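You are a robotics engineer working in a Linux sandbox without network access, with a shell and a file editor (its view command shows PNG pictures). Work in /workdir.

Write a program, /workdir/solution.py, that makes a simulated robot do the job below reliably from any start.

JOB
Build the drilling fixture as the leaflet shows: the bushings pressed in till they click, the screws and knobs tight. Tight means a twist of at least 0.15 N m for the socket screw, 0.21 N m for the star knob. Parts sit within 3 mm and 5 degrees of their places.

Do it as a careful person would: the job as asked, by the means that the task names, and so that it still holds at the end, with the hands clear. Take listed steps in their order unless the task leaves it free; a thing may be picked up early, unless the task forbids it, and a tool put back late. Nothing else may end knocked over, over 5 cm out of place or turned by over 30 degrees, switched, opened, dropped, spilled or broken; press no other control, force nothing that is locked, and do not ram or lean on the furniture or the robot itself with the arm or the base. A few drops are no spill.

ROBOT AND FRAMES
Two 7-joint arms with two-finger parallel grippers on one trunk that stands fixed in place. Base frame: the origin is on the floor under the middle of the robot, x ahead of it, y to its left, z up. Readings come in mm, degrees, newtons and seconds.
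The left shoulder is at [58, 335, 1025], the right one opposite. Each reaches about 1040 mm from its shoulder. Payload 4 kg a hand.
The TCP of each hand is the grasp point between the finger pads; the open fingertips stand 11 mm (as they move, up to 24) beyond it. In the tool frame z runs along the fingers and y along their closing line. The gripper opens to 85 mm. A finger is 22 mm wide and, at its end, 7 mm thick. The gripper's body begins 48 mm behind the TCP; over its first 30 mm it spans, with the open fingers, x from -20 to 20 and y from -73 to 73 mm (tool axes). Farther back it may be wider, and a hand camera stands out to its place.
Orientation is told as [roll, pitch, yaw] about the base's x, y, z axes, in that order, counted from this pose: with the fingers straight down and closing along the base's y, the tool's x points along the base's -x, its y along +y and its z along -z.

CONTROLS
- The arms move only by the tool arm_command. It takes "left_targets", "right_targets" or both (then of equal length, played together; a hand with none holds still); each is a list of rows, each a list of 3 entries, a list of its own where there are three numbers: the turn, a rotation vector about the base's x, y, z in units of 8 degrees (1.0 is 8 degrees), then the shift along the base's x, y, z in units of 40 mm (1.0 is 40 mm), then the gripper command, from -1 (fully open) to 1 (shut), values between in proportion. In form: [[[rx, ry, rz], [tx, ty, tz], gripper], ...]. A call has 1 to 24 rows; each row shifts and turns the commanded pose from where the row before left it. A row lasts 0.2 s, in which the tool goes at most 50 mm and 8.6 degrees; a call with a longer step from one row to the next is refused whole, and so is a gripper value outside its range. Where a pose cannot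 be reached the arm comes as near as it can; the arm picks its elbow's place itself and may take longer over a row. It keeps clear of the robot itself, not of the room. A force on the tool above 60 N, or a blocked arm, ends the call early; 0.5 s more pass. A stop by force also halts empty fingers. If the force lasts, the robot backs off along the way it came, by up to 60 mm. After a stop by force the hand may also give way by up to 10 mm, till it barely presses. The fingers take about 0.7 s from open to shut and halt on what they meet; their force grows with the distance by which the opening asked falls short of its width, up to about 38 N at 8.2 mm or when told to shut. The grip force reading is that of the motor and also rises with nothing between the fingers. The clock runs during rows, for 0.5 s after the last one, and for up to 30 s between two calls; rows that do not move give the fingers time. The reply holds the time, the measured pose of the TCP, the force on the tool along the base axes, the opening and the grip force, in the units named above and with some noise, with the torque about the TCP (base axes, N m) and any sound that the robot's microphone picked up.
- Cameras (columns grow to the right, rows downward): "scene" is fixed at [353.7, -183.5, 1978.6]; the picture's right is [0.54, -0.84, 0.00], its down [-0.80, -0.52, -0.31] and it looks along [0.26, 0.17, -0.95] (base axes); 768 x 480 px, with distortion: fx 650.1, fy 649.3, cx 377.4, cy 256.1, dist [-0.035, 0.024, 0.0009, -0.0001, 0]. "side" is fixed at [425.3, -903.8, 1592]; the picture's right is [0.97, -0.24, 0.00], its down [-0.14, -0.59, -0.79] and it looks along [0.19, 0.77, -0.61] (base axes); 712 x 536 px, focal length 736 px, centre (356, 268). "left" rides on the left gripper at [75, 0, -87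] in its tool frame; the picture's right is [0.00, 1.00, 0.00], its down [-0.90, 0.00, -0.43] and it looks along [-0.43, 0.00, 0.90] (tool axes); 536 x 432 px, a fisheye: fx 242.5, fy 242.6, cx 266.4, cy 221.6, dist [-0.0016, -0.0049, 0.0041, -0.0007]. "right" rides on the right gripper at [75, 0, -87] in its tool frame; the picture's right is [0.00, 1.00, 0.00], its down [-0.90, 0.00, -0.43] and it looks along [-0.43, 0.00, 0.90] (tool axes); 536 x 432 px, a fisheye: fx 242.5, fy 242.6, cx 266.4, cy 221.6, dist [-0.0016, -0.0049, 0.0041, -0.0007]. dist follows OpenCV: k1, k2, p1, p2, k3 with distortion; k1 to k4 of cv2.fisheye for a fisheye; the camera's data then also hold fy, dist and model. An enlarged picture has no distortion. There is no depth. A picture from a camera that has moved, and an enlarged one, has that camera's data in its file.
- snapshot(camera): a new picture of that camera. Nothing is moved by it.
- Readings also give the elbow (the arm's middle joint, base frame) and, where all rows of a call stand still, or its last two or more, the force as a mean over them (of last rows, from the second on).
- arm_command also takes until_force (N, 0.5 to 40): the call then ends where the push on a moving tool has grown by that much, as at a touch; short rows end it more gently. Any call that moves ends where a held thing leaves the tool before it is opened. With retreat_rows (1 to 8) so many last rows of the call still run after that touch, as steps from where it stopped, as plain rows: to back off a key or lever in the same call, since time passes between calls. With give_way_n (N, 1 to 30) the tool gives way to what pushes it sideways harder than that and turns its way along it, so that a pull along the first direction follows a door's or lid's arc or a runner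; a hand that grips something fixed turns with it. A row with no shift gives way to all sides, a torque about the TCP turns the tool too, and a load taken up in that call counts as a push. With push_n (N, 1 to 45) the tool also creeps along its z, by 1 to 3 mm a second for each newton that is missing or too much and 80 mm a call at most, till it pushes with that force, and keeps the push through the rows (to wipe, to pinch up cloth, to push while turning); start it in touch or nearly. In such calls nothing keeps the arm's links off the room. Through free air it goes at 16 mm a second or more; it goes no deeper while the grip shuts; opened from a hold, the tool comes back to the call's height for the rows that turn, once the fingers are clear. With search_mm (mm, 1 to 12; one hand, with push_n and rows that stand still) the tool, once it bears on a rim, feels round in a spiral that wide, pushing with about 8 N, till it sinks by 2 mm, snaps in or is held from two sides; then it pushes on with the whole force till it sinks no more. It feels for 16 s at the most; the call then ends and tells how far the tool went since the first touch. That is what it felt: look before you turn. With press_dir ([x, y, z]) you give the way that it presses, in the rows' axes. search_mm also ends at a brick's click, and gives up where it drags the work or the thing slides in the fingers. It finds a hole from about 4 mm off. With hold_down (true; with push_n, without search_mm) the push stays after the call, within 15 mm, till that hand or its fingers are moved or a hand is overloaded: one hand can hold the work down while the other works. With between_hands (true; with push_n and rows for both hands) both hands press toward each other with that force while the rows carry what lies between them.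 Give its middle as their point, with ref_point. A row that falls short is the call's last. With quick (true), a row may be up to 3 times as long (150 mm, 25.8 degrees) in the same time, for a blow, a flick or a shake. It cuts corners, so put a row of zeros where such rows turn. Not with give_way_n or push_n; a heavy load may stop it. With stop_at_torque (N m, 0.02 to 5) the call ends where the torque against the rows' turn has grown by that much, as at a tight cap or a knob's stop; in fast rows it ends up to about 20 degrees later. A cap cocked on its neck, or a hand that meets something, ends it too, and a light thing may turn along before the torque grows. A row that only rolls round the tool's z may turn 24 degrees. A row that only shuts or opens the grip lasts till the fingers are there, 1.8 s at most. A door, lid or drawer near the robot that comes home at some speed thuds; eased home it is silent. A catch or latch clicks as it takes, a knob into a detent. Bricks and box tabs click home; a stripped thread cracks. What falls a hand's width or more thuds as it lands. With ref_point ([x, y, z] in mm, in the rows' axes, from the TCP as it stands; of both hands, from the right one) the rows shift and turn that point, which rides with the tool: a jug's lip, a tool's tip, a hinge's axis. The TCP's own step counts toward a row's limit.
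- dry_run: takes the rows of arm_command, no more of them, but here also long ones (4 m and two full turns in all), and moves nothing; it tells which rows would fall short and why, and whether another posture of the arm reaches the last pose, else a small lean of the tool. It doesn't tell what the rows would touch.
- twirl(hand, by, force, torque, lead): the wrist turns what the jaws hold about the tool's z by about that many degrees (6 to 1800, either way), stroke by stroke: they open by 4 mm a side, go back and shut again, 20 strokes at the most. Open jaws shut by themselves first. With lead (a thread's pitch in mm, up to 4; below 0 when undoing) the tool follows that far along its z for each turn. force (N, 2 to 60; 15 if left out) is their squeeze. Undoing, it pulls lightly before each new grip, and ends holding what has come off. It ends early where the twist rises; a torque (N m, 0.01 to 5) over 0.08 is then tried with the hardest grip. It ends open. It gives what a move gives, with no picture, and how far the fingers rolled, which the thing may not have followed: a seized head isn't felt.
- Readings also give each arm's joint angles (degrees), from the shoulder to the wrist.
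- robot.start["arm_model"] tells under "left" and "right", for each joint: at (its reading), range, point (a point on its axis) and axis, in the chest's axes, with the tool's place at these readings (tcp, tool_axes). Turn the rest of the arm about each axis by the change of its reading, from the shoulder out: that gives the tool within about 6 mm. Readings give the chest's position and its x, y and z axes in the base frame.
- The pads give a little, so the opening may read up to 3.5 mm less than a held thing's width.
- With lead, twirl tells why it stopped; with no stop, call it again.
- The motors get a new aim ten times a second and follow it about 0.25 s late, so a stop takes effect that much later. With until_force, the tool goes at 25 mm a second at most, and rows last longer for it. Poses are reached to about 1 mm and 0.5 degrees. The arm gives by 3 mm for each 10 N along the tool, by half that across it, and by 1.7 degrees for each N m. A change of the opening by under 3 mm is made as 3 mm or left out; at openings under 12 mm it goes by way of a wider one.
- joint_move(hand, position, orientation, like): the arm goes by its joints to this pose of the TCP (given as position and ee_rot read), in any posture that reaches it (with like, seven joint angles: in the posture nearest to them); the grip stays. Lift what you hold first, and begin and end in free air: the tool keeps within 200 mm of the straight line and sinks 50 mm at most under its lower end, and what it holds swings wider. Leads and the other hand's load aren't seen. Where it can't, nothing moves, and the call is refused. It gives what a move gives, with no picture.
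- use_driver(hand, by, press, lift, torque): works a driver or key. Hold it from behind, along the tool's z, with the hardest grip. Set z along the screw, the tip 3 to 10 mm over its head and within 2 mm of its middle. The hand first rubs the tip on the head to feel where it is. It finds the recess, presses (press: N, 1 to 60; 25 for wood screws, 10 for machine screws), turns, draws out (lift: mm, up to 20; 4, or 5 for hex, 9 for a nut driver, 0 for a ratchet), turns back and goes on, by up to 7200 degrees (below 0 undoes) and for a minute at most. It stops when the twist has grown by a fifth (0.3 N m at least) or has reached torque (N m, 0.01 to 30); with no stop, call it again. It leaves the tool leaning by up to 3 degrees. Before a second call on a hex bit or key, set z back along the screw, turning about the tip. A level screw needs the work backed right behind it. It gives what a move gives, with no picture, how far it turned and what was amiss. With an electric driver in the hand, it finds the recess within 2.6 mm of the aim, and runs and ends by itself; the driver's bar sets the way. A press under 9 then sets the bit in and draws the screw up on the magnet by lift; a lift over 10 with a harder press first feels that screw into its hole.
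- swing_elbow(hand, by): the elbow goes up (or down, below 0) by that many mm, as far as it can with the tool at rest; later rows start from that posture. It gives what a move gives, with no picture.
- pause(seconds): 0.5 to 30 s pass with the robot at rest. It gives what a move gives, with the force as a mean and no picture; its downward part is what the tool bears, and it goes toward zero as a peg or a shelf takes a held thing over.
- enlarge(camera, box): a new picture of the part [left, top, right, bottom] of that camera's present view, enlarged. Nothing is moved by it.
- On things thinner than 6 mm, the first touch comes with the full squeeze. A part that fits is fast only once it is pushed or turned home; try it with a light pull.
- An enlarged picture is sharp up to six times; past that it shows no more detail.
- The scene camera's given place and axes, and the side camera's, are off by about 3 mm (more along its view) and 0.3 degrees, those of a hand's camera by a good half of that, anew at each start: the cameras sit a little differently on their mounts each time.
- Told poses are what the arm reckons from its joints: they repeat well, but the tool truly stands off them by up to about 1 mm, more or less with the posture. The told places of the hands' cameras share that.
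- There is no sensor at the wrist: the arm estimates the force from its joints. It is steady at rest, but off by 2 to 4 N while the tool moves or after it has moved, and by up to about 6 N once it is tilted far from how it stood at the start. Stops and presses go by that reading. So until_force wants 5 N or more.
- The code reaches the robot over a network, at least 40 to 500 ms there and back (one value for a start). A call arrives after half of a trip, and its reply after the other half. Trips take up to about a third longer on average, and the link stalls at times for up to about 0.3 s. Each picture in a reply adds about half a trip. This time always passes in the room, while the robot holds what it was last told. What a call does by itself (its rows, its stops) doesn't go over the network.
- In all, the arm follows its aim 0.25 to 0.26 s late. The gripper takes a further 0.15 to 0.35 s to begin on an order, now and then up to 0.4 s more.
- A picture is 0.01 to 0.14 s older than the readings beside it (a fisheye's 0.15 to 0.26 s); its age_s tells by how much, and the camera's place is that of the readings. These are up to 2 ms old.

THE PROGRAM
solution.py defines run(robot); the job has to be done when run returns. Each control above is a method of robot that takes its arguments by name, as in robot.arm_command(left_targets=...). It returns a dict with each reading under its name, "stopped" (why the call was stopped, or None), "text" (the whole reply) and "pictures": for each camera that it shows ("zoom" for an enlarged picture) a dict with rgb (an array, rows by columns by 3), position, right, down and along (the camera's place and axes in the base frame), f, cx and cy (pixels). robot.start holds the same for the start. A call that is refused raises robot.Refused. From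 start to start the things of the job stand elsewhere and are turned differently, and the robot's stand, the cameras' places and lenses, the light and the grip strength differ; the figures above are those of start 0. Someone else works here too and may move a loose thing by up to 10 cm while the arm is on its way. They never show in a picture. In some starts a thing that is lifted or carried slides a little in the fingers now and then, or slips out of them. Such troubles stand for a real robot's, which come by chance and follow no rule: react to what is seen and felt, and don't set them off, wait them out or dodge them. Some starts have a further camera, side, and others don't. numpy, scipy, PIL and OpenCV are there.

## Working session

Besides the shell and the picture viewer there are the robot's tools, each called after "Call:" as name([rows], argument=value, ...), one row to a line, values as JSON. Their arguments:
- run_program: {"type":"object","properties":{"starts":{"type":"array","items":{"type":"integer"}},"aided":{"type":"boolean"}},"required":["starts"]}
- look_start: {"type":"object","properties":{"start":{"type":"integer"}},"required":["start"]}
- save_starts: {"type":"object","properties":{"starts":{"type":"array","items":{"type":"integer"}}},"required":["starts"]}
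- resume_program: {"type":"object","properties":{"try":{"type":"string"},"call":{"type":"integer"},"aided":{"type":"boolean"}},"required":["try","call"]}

Start 0 reads:
t: 0.0
left_position: [498.7, 216.2, 999.8]
left_ee_rot: [0.0, 0.0, 0.1]
left_contact_force: [0.0, 0.0, 0.0]
left_torque: [0.0, 0.0, 0.0]
left_finger_gap: 85.3
left_finger_force: 0.1
left_joint angles: [-25.1, 39.4, -71.2, 86.2, 37.5, 81.2, 132.2]
left_elbow: [292.9, 450.1, 1354.0]
right_position: [293.7, -586.7, 1096.0]
right_ee_rot: [0.0, -0.1, 0.0]
right_contact_force: [0.0, 0.0, 0.0]
right_torque: [0.0, 0.0, 0.0]
right_finger_gap: 85.3
right_finger_force: 0.0
right_joint angles: [-40.6, 4.6, 8.1, 92.5, -0.7, 82.9, -131.2]
right_elbow: [82.9, -357.0, 1444.1]
chest position: [0.1, -0.0, 1024.7]
chest axes: [[1.0, 0.0, 0.0], [0.0, 1.0, 0.0], [0.0, 0.0, 1.0]]
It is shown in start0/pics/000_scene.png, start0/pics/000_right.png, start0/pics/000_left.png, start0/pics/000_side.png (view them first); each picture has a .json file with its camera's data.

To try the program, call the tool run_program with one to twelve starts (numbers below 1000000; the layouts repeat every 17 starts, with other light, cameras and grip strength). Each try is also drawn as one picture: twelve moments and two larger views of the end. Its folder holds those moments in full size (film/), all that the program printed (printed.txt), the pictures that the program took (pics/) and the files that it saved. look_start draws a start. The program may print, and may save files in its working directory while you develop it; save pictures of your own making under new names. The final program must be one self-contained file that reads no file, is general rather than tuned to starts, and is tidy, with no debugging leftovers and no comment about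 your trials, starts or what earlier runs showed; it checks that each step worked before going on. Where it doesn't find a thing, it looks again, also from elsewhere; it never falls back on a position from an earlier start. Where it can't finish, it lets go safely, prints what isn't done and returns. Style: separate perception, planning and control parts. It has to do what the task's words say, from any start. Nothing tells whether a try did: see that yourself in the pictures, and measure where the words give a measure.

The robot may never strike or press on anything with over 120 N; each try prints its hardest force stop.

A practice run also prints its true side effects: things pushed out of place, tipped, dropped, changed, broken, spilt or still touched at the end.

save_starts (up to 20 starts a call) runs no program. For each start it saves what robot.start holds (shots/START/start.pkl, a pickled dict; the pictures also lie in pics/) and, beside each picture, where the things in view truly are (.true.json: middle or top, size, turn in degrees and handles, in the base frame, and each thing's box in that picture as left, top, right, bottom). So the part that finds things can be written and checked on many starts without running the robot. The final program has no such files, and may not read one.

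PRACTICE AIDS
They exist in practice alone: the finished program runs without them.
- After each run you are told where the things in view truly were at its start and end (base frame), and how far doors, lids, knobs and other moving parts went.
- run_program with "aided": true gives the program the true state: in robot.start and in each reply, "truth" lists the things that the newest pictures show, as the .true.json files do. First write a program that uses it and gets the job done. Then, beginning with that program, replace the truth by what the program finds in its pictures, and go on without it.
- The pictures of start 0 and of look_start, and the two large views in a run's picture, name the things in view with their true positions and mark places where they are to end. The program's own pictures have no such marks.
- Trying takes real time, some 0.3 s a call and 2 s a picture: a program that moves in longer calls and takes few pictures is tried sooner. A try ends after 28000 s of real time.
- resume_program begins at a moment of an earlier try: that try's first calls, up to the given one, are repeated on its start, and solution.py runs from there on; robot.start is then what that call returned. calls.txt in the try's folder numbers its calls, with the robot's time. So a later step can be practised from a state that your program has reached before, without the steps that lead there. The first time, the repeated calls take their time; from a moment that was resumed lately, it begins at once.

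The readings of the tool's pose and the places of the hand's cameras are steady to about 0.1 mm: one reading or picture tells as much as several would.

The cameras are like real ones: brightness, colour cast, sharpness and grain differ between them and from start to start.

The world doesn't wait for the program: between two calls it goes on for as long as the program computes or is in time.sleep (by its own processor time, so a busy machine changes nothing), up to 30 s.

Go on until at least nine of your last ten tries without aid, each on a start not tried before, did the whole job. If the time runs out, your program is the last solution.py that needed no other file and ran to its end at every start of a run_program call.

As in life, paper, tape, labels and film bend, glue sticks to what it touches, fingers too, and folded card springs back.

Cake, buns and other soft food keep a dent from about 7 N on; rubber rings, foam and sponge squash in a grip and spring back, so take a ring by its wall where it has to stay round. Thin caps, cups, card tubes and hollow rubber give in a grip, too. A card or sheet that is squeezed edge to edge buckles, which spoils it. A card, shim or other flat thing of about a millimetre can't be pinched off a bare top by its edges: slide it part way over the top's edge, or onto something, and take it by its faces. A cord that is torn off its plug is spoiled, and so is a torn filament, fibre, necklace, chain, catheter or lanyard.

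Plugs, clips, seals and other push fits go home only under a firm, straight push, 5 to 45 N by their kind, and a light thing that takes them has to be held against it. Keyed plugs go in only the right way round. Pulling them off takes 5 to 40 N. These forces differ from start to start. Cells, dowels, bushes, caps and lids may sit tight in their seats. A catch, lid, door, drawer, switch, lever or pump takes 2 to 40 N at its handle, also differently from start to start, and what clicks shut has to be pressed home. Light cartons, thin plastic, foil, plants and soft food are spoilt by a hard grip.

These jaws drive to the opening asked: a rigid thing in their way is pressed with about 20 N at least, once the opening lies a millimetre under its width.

```bash
cd /workdir; ls -laR . | head -60; nproc; free -g; python3 -c "import cv2, numpy, scipy; print(cv2.__version__, numpy.__version__, scipy.__version__)"; python3 --version
```

```text
.:
total 16
drwxr-xr-x  4 agent agent 4096 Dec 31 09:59 .
drwxr-xr-x 22 root  root  4096 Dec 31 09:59 ..
drwxr-xr-x  2 agent agent 4096 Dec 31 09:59 pics
drwxr-xr-x  3 agent agent 4096 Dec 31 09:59 start0

./pics:
total 8
drwxr-xr-x 2 agent agent 4096 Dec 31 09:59 .
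drwxr-xr-x 4 agent agent 4096 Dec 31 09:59 ..

./start0:
total 12
drwxr-xr-x 3 agent agent 4096 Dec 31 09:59 .
drwxr-xr-x 4 agent agent 4096 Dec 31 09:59 ..
drwxr-xr-x 2 agent agent 4096 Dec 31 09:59 pics

./start0/pics:
total 1764
drwxr-xr-x 2 agent agent   4096 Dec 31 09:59 .
drwxr-xr-x 3 agent agent   4096 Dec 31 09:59 ..
-rw-r--r-- 1 agent agent    270 Jan  1  1970 000_left.json
-rw-r--r-- 1 agent agent 359427 Jan  1  1970 000_left.png
-rw-r--r-- 1 agent agent    273 Jan  1  1970 000_right.json
-rw-r--r-- 1 agent agent 337420 Jan  1  1970 000_right.png
-rw-r--r-- 1 agent agent    273 Jan  1  1970 000_scene.json
-rw-r--r-- 1 agent agent 503548 Jan  1  1970 000_scene.png
-rw-r--r-- 1 agent agent    197 Jan  1  1970 000_side.json
-rw-r--r-- 1 agent agent 576132 Jan  1  1970 000_side.png
2
               total        used        free      shared  buff/cache   available
Mem:               3           0           3           0           0           3
Swap:              0           0           0
4.12.0 2.3.5 1.16.1
Python 3.13.15
```

View /workdir/start0/pics/000_scene.png

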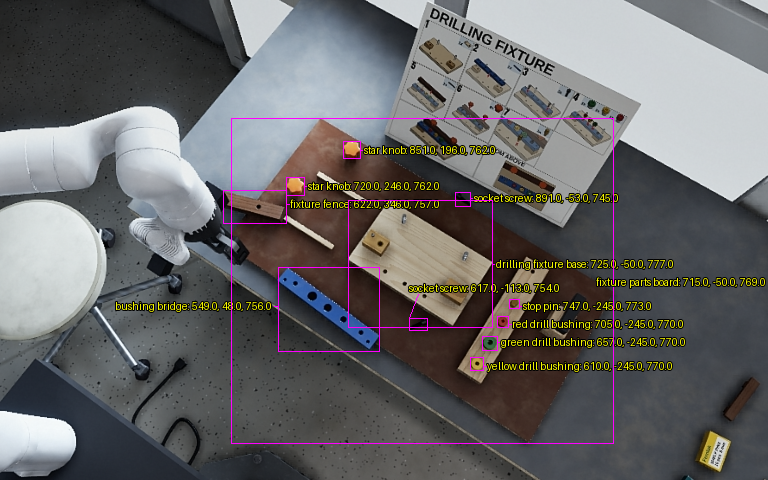

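View /workdir/start0/pics/000_right.png

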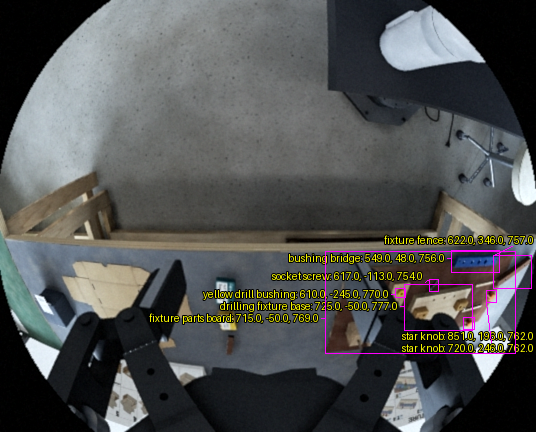

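View /workdir/start0/pics/000_left.png

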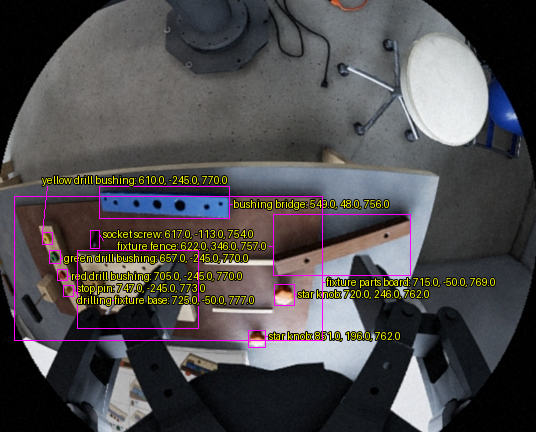

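View /workdir/start0/pics/000_side.png

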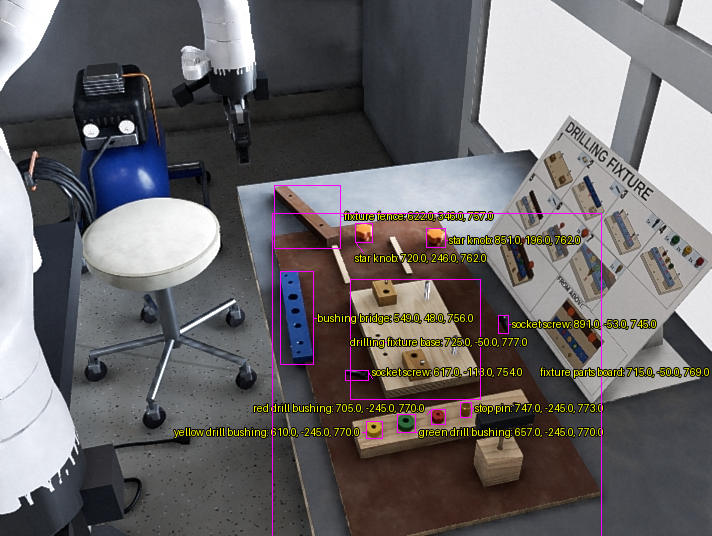

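Call:
save_starts(starts=[0,1,2,3,4,5,6,7,8,9,10,11,12,13,14,15,16])

```text
shots/0: start.pkl, pics/000_scene.true.json, pics/000_right.true.json, pics/000_left.true.json, pics/000_side.true.json
shots/1: start.pkl, pics/000_scene.true.json, pics/000_right.true.json, pics/000_left.true.json, pics/000_side.true.json
shots/2: start.pkl, pics/000_scene.true.json, pics/000_right.true.json, pics/000_left.true.json, pics/000_side.true.json
shots/3: start.pkl, pics/000_scene.true.json, pics/000_right.true.json, pics/000_left.true.json, pics/000_side.true.json
shots/4: start.pkl, pics/000_scene.true.json, pics/000_right.true.json, pics/000_left.true.json, pics/000_side.true.json
shots/5: start.pkl, pics/000_scene.true.json, pics/000_right.true.json, pics/000_left.true.json, pics/000_side.true.json
shots/6: start.pkl, pics/000_scene.true.json, pics/000_right.true.json, pics/000_left.true.json, pics/000_side.true.json
shots/7: start.pkl, pics/000_scene.true.json, pics/000_right.true.json, pics/000_left.true.json, pics/000_side.true.json
shots/8: start.pkl, pics/000_scene.true.json, pics/000_right.true.json, pics/000_left.true.json, pics/000_side.true.json
shots/9: start.pkl, pics/000_scene.true.json, pics/000_right.true.json, pics/000_left.true.json, pics/000_side.true.json
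shots/10: start.pkl, pics/000_scene.true.json, pics/000_right.true.json, pics/000_left.true.json, pics/000_side.true.json
shots/11: start.pkl, pics/000_scene.true.json, pics/000_right.true.json, pics/000_left.true.json, pics/000_side.true.json
shots/12: start.pkl, pics/000_scene.true.json, pics/000_right.true.json, pics/000_left.true.json, pics/000_side.true.json
shots/13: start.pkl, pics/000_scene.true.json, pics/000_right.true.json, pics/000_left.true.json, pics/000_side.true.json
shots/14: start.pkl, pics/000_scene.true.json, pics/000_right.true.json, pics/000_left.true.json, pics/000_side.true.json
shots/15: start.pkl, pics/000_scene.true.json, pics/000_right.true.json, pics/000_left.true.json, pics/000_side.true.json
shots/16: start.pkl, pics/000_scene.true.json, pics/000_right.true.json, pics/000_left.true.json, pics/000_side.true.json
```

```bash
cd /workdir; cat start0/pics/*.json; ls -R shots | head -40; cat shots/0/pics/*scene*.true.json
```

```text
{"position": [423.4, 216.5, 1087.5], "right": [0.0004, 1.0, 0.0013], "down": [0.9025, -0.001, 0.4309], "along": [0.4309, 0.0011, -0.9025], "f": 242.5, "cx": 266.4, "cy": 221.6, "fy": 242.6, "dist": [-0.0016, -0.0049, 0.0041, -0.0007], "model": "fisheye", "age_s": 0.198}{"position": [218.6, -587.4, 1183.5], "right": [0.0023, 1.0, 0.0005], "down": [0.9019, -0.0022, 0.4319], "along": [0.4319, -0.0006, -0.9019], "f": 242.5, "cx": 266.4, "cy": 221.6, "fy": 242.6, "dist": [-0.0016, -0.0049, 0.0041, -0.0007], "model": "fisheye", "age_s": 0.233}{"position": [353.7, -183.5, 1978.6], "right": [0.5448, -0.8386, 0.0], "down": [-0.7975, -0.518, -0.3094], "along": [0.2594, 0.1685, -0.9509], "f": 650.1, "cx": 377.4, "cy": 256.1, "fy": 649.3, "dist": [-0.035, 0.024, 0.0009, -0.0001, 0], "model": "radial", "age_s": 0.108}{"position":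 [425.3, -903.8, 1592.0], "right": [0.9716, -0.2368, 0.0], "down": [-0.1443, -0.5922, -0.7928], "along": [0.1877, 0.7702, -0.6095], "f": 736.3, "cx": 356.0, "cy": 268.0, "age_s": 0.086}shots:
0
1
10
11
12
13
14
15
16
2
3
4
5
6
7
8
9

shots/0:
pics
start.pkl

shots/0/pics:
000_left.json
000_left.png
000_left.true.json
000_right.json
000_right.png
000_right.true.json
000_scene.json
000_scene.png
000_scene.true.json
000_side.json
000_side.png
000_side.true.json

shots/1:
pics
start.pkl
{"time_s": 0.0, "things": [{"name": "bushing bridge", "centre": [549.0, 48.0, 756.0], "size": [224.0, 32.0, 14.0], "yaw": 86.0, "tilt": 0, "foot_top_z": [749.0, 763.0], "box": [278, 267, 379, 351]}, {"name": "fixture fence", "centre": [622.0, 346.0, 757.0], "size": [240.0, 28.0, 22.0], "yaw": 106.0, "tilt": 3, "foot_top_z": [740.0, 775.0], "box": [223, 190, 286, 223]}, {"name": "stop pin", "centre": [747.0, -245.0, 773.0], "size": [14.0, 14.0, 31.0], "yaw": -90.0, "tilt": 0, "foot_top_z": [758.0, 789.0], "box": [509, 299, 519, 308]}, {"name": "socket screw", "centre": [617.0, -113.0, 754.0], "size": [13.0, 13.0, 34.0], "yaw": -148.0, "tilt": 83, "foot_top_z": [744.0, 764.0], "box": [409, 318, 427, 330]}, {"name": "socket screw", "centre": [891.0, -53.0, 745.0], "size": [13.0, 13.0, 34.0], "yaw": -162.0, "tilt": 83, "foot_top_z": [735.0, 755.0], "box": [455, 192, 470, 206]}, {"name": "star knob", "centre": [851.0, 196.0, 762.0], "size": [31.0, 36.0, 26.0], "yaw": 81.0, "tilt": 0, "foot_top_z": [749.0, 774.0], "box": [343, 141, 360, 158]}, {"name": "star knob", "centre": [720.0, 246.0, 762.0], "size": [31.0, 36.0, 26.0], "yaw": -137.0, "tilt": 0, "foot_top_z": [749.0, 774.0], "box": [286, 177, 304, 195]}, {"name": "red drill bushing", "centre": [705.0, -245.0, 770.0], "size": [19.0, 19.0, 24.0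], "yaw": -90.0, "tilt": 0, "foot_top_z": [758.0, 782.0], "box": [497, 316, 508, 327]}, {"name": "yellow drill bushing", "centre": [610.0, -245.0, 770.0], "size": [22.0, 22.0, 24.0], "yaw": -90.0, "tilt": 0, "foot_top_z": [758.0, 782.0], "box": [470, 357, 483, 370]}, {"name": "green drill bushing", "centre": [657.0, -245.0, 770.0], "size": [25.0, 25.0, 24.0], "yaw": -90.0, "tilt": 0, "foot_top_z": [758.0, 782.0], "box": [482, 336, 497, 350]}, {"name": "drilling fixture base", "centre": [725.0, -50.0, 777.0], "size": [240.0, 150.0, 56.0], "yaw": -90.0, "tilt": 0, "foot_top_z": [749.0, 805.0], "box": [348, 200, 492, 327]}, {"name": "fixture parts board", "centre": [715.0, -50.0, 769.0], "size": [700.0, 340.0, 59.0], "yaw": -90.0, "tilt": 0, "foot_top_z": [740.0, 799.0], "box": [231, 118, 613, 443]}]}
```

```bash
cd /workdir; python3 -c "
import pickle,pprint
s=pickle.load(open('shots/0/start.pkl','rb'))
for k,v in s.items():
    if k=='pictures':
        for c,p in v.items(): print(c,{a:(b if a!='rgb' else b.shape) for a,b in p.items()})
    else: print(k,':',v)
"
python3 -c "
from PIL import Image
ims=[Image.open(f'shots/{i}/pics/000_scene.png') for i in range(17)]
print([i.size for i in ims])
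for k in range(3):
    W=Image.new('RGB',(1600,1560))
    for j,im in enumerate(ims[k*6:k*6+6]):
        W.paste(im,((j%2)*800,(j//2)*520))
    W.save(f'pics/m{k}.png')
"
```

```text
stopped : None
text : t: 0.0
left_position: [498.7, 216.2, 999.8]
left_ee_rot: [0.0, 0.0, 0.1]
left_contact_force: [0.0, 0.0, 0.0]
left_torque: [0.0, 0.0, 0.0]
left_finger_gap: 85.3
left_finger_force: 0.1
left_joint angles: [-25.1, 39.4, -71.2, 86.2, 37.5, 81.2, 132.2]
left_elbow: [292.9, 450.1, 1354.0]
right_position: [293.7, -586.7, 1096.0]
right_ee_rot: [0.0, -0.1, 0.0]
right_contact_force: [0.0, 0.0, 0.0]
right_torque: [0.0, 0.0, 0.0]
right_finger_gap: 85.3
right_finger_force: 0.0
right_joint angles: [-40.6, 4.6, 8.1, 92.5, -0.7, 82.9, -131.2]
right_elbow: [82.9, -357.0, 1444.1]
chest position: [0.1, -0.0, 1024.7]
chest axes: [[1.0, 0.0, 0.0], [0.0, 1.0, 0.0], [0.0, 0.0, 1.0]]
t : 0.0
left_position : [498.7, 216.2, 999.8]
left_ee_rot : [0.0, 0.0, 0.1]
left_contact_force : [0.0, 0.0, 0.0]
left_torque : [0.0, 0.0, 0.0]
left_finger_gap : 85.3
left_finger_force : 0.1
left_joint angles : [-25.1, 39.4, -71.2, 86.2, 37.5, 81.2, 132.2]
left_elbow : [292.9, 450.1, 1354.0]
right_position : [293.7, -586.7, 1096.0]
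right_ee_rot : [0.0, -0.1, 0.0]
right_contact_force : [0.0, 0.0, 0.0]
right_torque : [0.0, 0.0, 0.0]
right_finger_gap : 85.3
right_finger_force : 0.0
right_joint angles : [-40.6, 4.6, 8.1, 92.5, -0.7, 82.9, -131.2]
right_elbow : [82.9, -357.0, 1444.1]
chest position : [0.1, -0.0, 1024.7]
chest axes : [[1.0, 0.0, 0.0], [0.0, 1.0, 0.0], [0.0, 0.0, 1.0]]
scene {'position': array([ 353.7, -183.5, 1978.6]), 'right': array([ 0.5448, -0.8386,  0.    ]), 'down': array([-0.7975, -0.518 , -0.3094]), 'along': array([ 0.2594,  0.1685, -0.9509]), 'f': 650.1, 'cx': 377.4, 'cy': 256.1, 'fy': 649.3, 'dist': array([-0.035 ,  0.024 ,  0.0009, -0.0001,  0.    ]), 'model': 'radial', 'age_s': 0.108, 'rgb': (480, 768, 3)}
right {'position': array([ 218.6, -587.4, 1183.5]), 'right': array([2.3e-03, 1.0e+00, 5.0e-04]), 'down': array([ 0.9019, -0.0022,  0.4319]), 'along': array([ 4.319e-01, -6.000e-04, -9.019e-01]), 'f': 242.5, 'cx': 266.4, 'cy': 221.6, 'fy': 242.6, 'dist': array([-0.0016, -0.0049,  0.0041, -0.0007]), 'model': 'fisheye', 'age_s': 0.233, 'rgb': (432, 536, 3)}
left {'position': array([ 423.4,  216.5, 1087.5]), 'right': array([4.0e-04, 1.0e+00, 1.3e-03]), 'down': array([ 0.9025, -0.001 ,  0.4309]), 'along': array([ 0.4309,  0.0011, -0.9025]), 'f': 242.5, 'cx': 266.4, 'cy': 221.6, 'fy': 242.6, 'dist': array([-0.0016, -0.0049,  0.0041, -0.0007]), 'model': 'fisheye', 'age_s': 0.198, 'rgb': (432, 536, 3)}
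side {'position': array([ 425.3, -903.8, 1592. ]), 'right': array([ 0.9716, -0.2368,  0.    ]), 'down': array([-0.1443, -0.5922, -0.7928]), 'along': array([ 0.1877,  0.7702, -0.6095]), 'f': 736.3, 'cx': 356.0, 'cy': 268.0, 'age_s': 0.086, 'rgb': (536, 712, 3)}
arm_model : {'left': {'at': [-25.14, 39.4, -71.19, 86.24, 37.47, 81.18, 132.16], 'range': [[-175.0, 175.0], [-126.0, 126.0], [-175.0, 175.0], [2.0, 145.0], [-175.0, 175.0], [-117.0, 117.0], [-175.0, 175.0]], 'point': [[60.0, 330.0, -128.4], [57.7, 334.9, 0.0], [175.9, 397.4, 162.6], [293.4, 450.3, 328.9], [428.5, 293.9, 300.8], [498.7, 216.3, 284.5], [498.6, 216.2, 117.1]], 'axis': [[0.0, 0.0, -1.0], [-0.4249, 0.9052, 0.0], [0.5746, 0.2697, 0.7727], [0.5251, 0.6027, -0.6009], [0.6641, -0.7317, -0.1536], [0.7405, 0.672, 0.0003], [0.0001, 0.0003, -1.0]], 'slides': [False, False, False, False, False, False, False], 'tcp': [498.6, 216.3, -25.0], 'tool_axes': [[-1.0, -0.0012, -0.0001], [-0.0012, 1.0, 0.0003], [0.0001, 0.0003, -1.0]]}, 'right': {'at': [-40.62, 4.57, 8.12, 92.52, -0.7, 82.89, -131.22], 'range': [[-175.0, 175.0], [-126.0, 126.0], [-175.0, 175.0], [2.0, 145.0], [-175.0, 175.0], [-117.0, 117.0], [-175.0, 175.0]], 'point': [[60.0, -330.0, -128.4], [56.5, -334.1, 0.0], [65.1, -349.8, 209.7], [82.6, -356.5, 419.4], [223.6, -508.0, 393.7], [293.0, -586.9, 380.7], [293.4, -586.9, 213.3]], 'axis': [[0.0, 0.0, 1.0], [0.6511, 0.759, 0.0], [-0.0604, 0.0518, -0.9968], [0.7514, 0.6597, -0.0112], [-0.6537, 0.7467, 0.1226], [0.7525, 0.6586, 0.0008], [-0.0014, 0.0004, 1.0]], 'slides': [False, False, False, False, False, False, False], 'tcp': [293.6, -587.0, 71.2], 'tool_axes': [[-1.0, 0.0005, -0.0014], [0.0005, 1.0, -0.0004], [0.0014, -0.0004, -1.0]]}}
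[(768, 480), (768, 480), (768, 480), (768, 480), (768, 480), (768, 480), (768, 480), (768, 480), (768, 480), (768, 480), (768, 480), (768, 480), (768, 480), (768, 480), (768, 480), (768, 480), (768, 480)]
```

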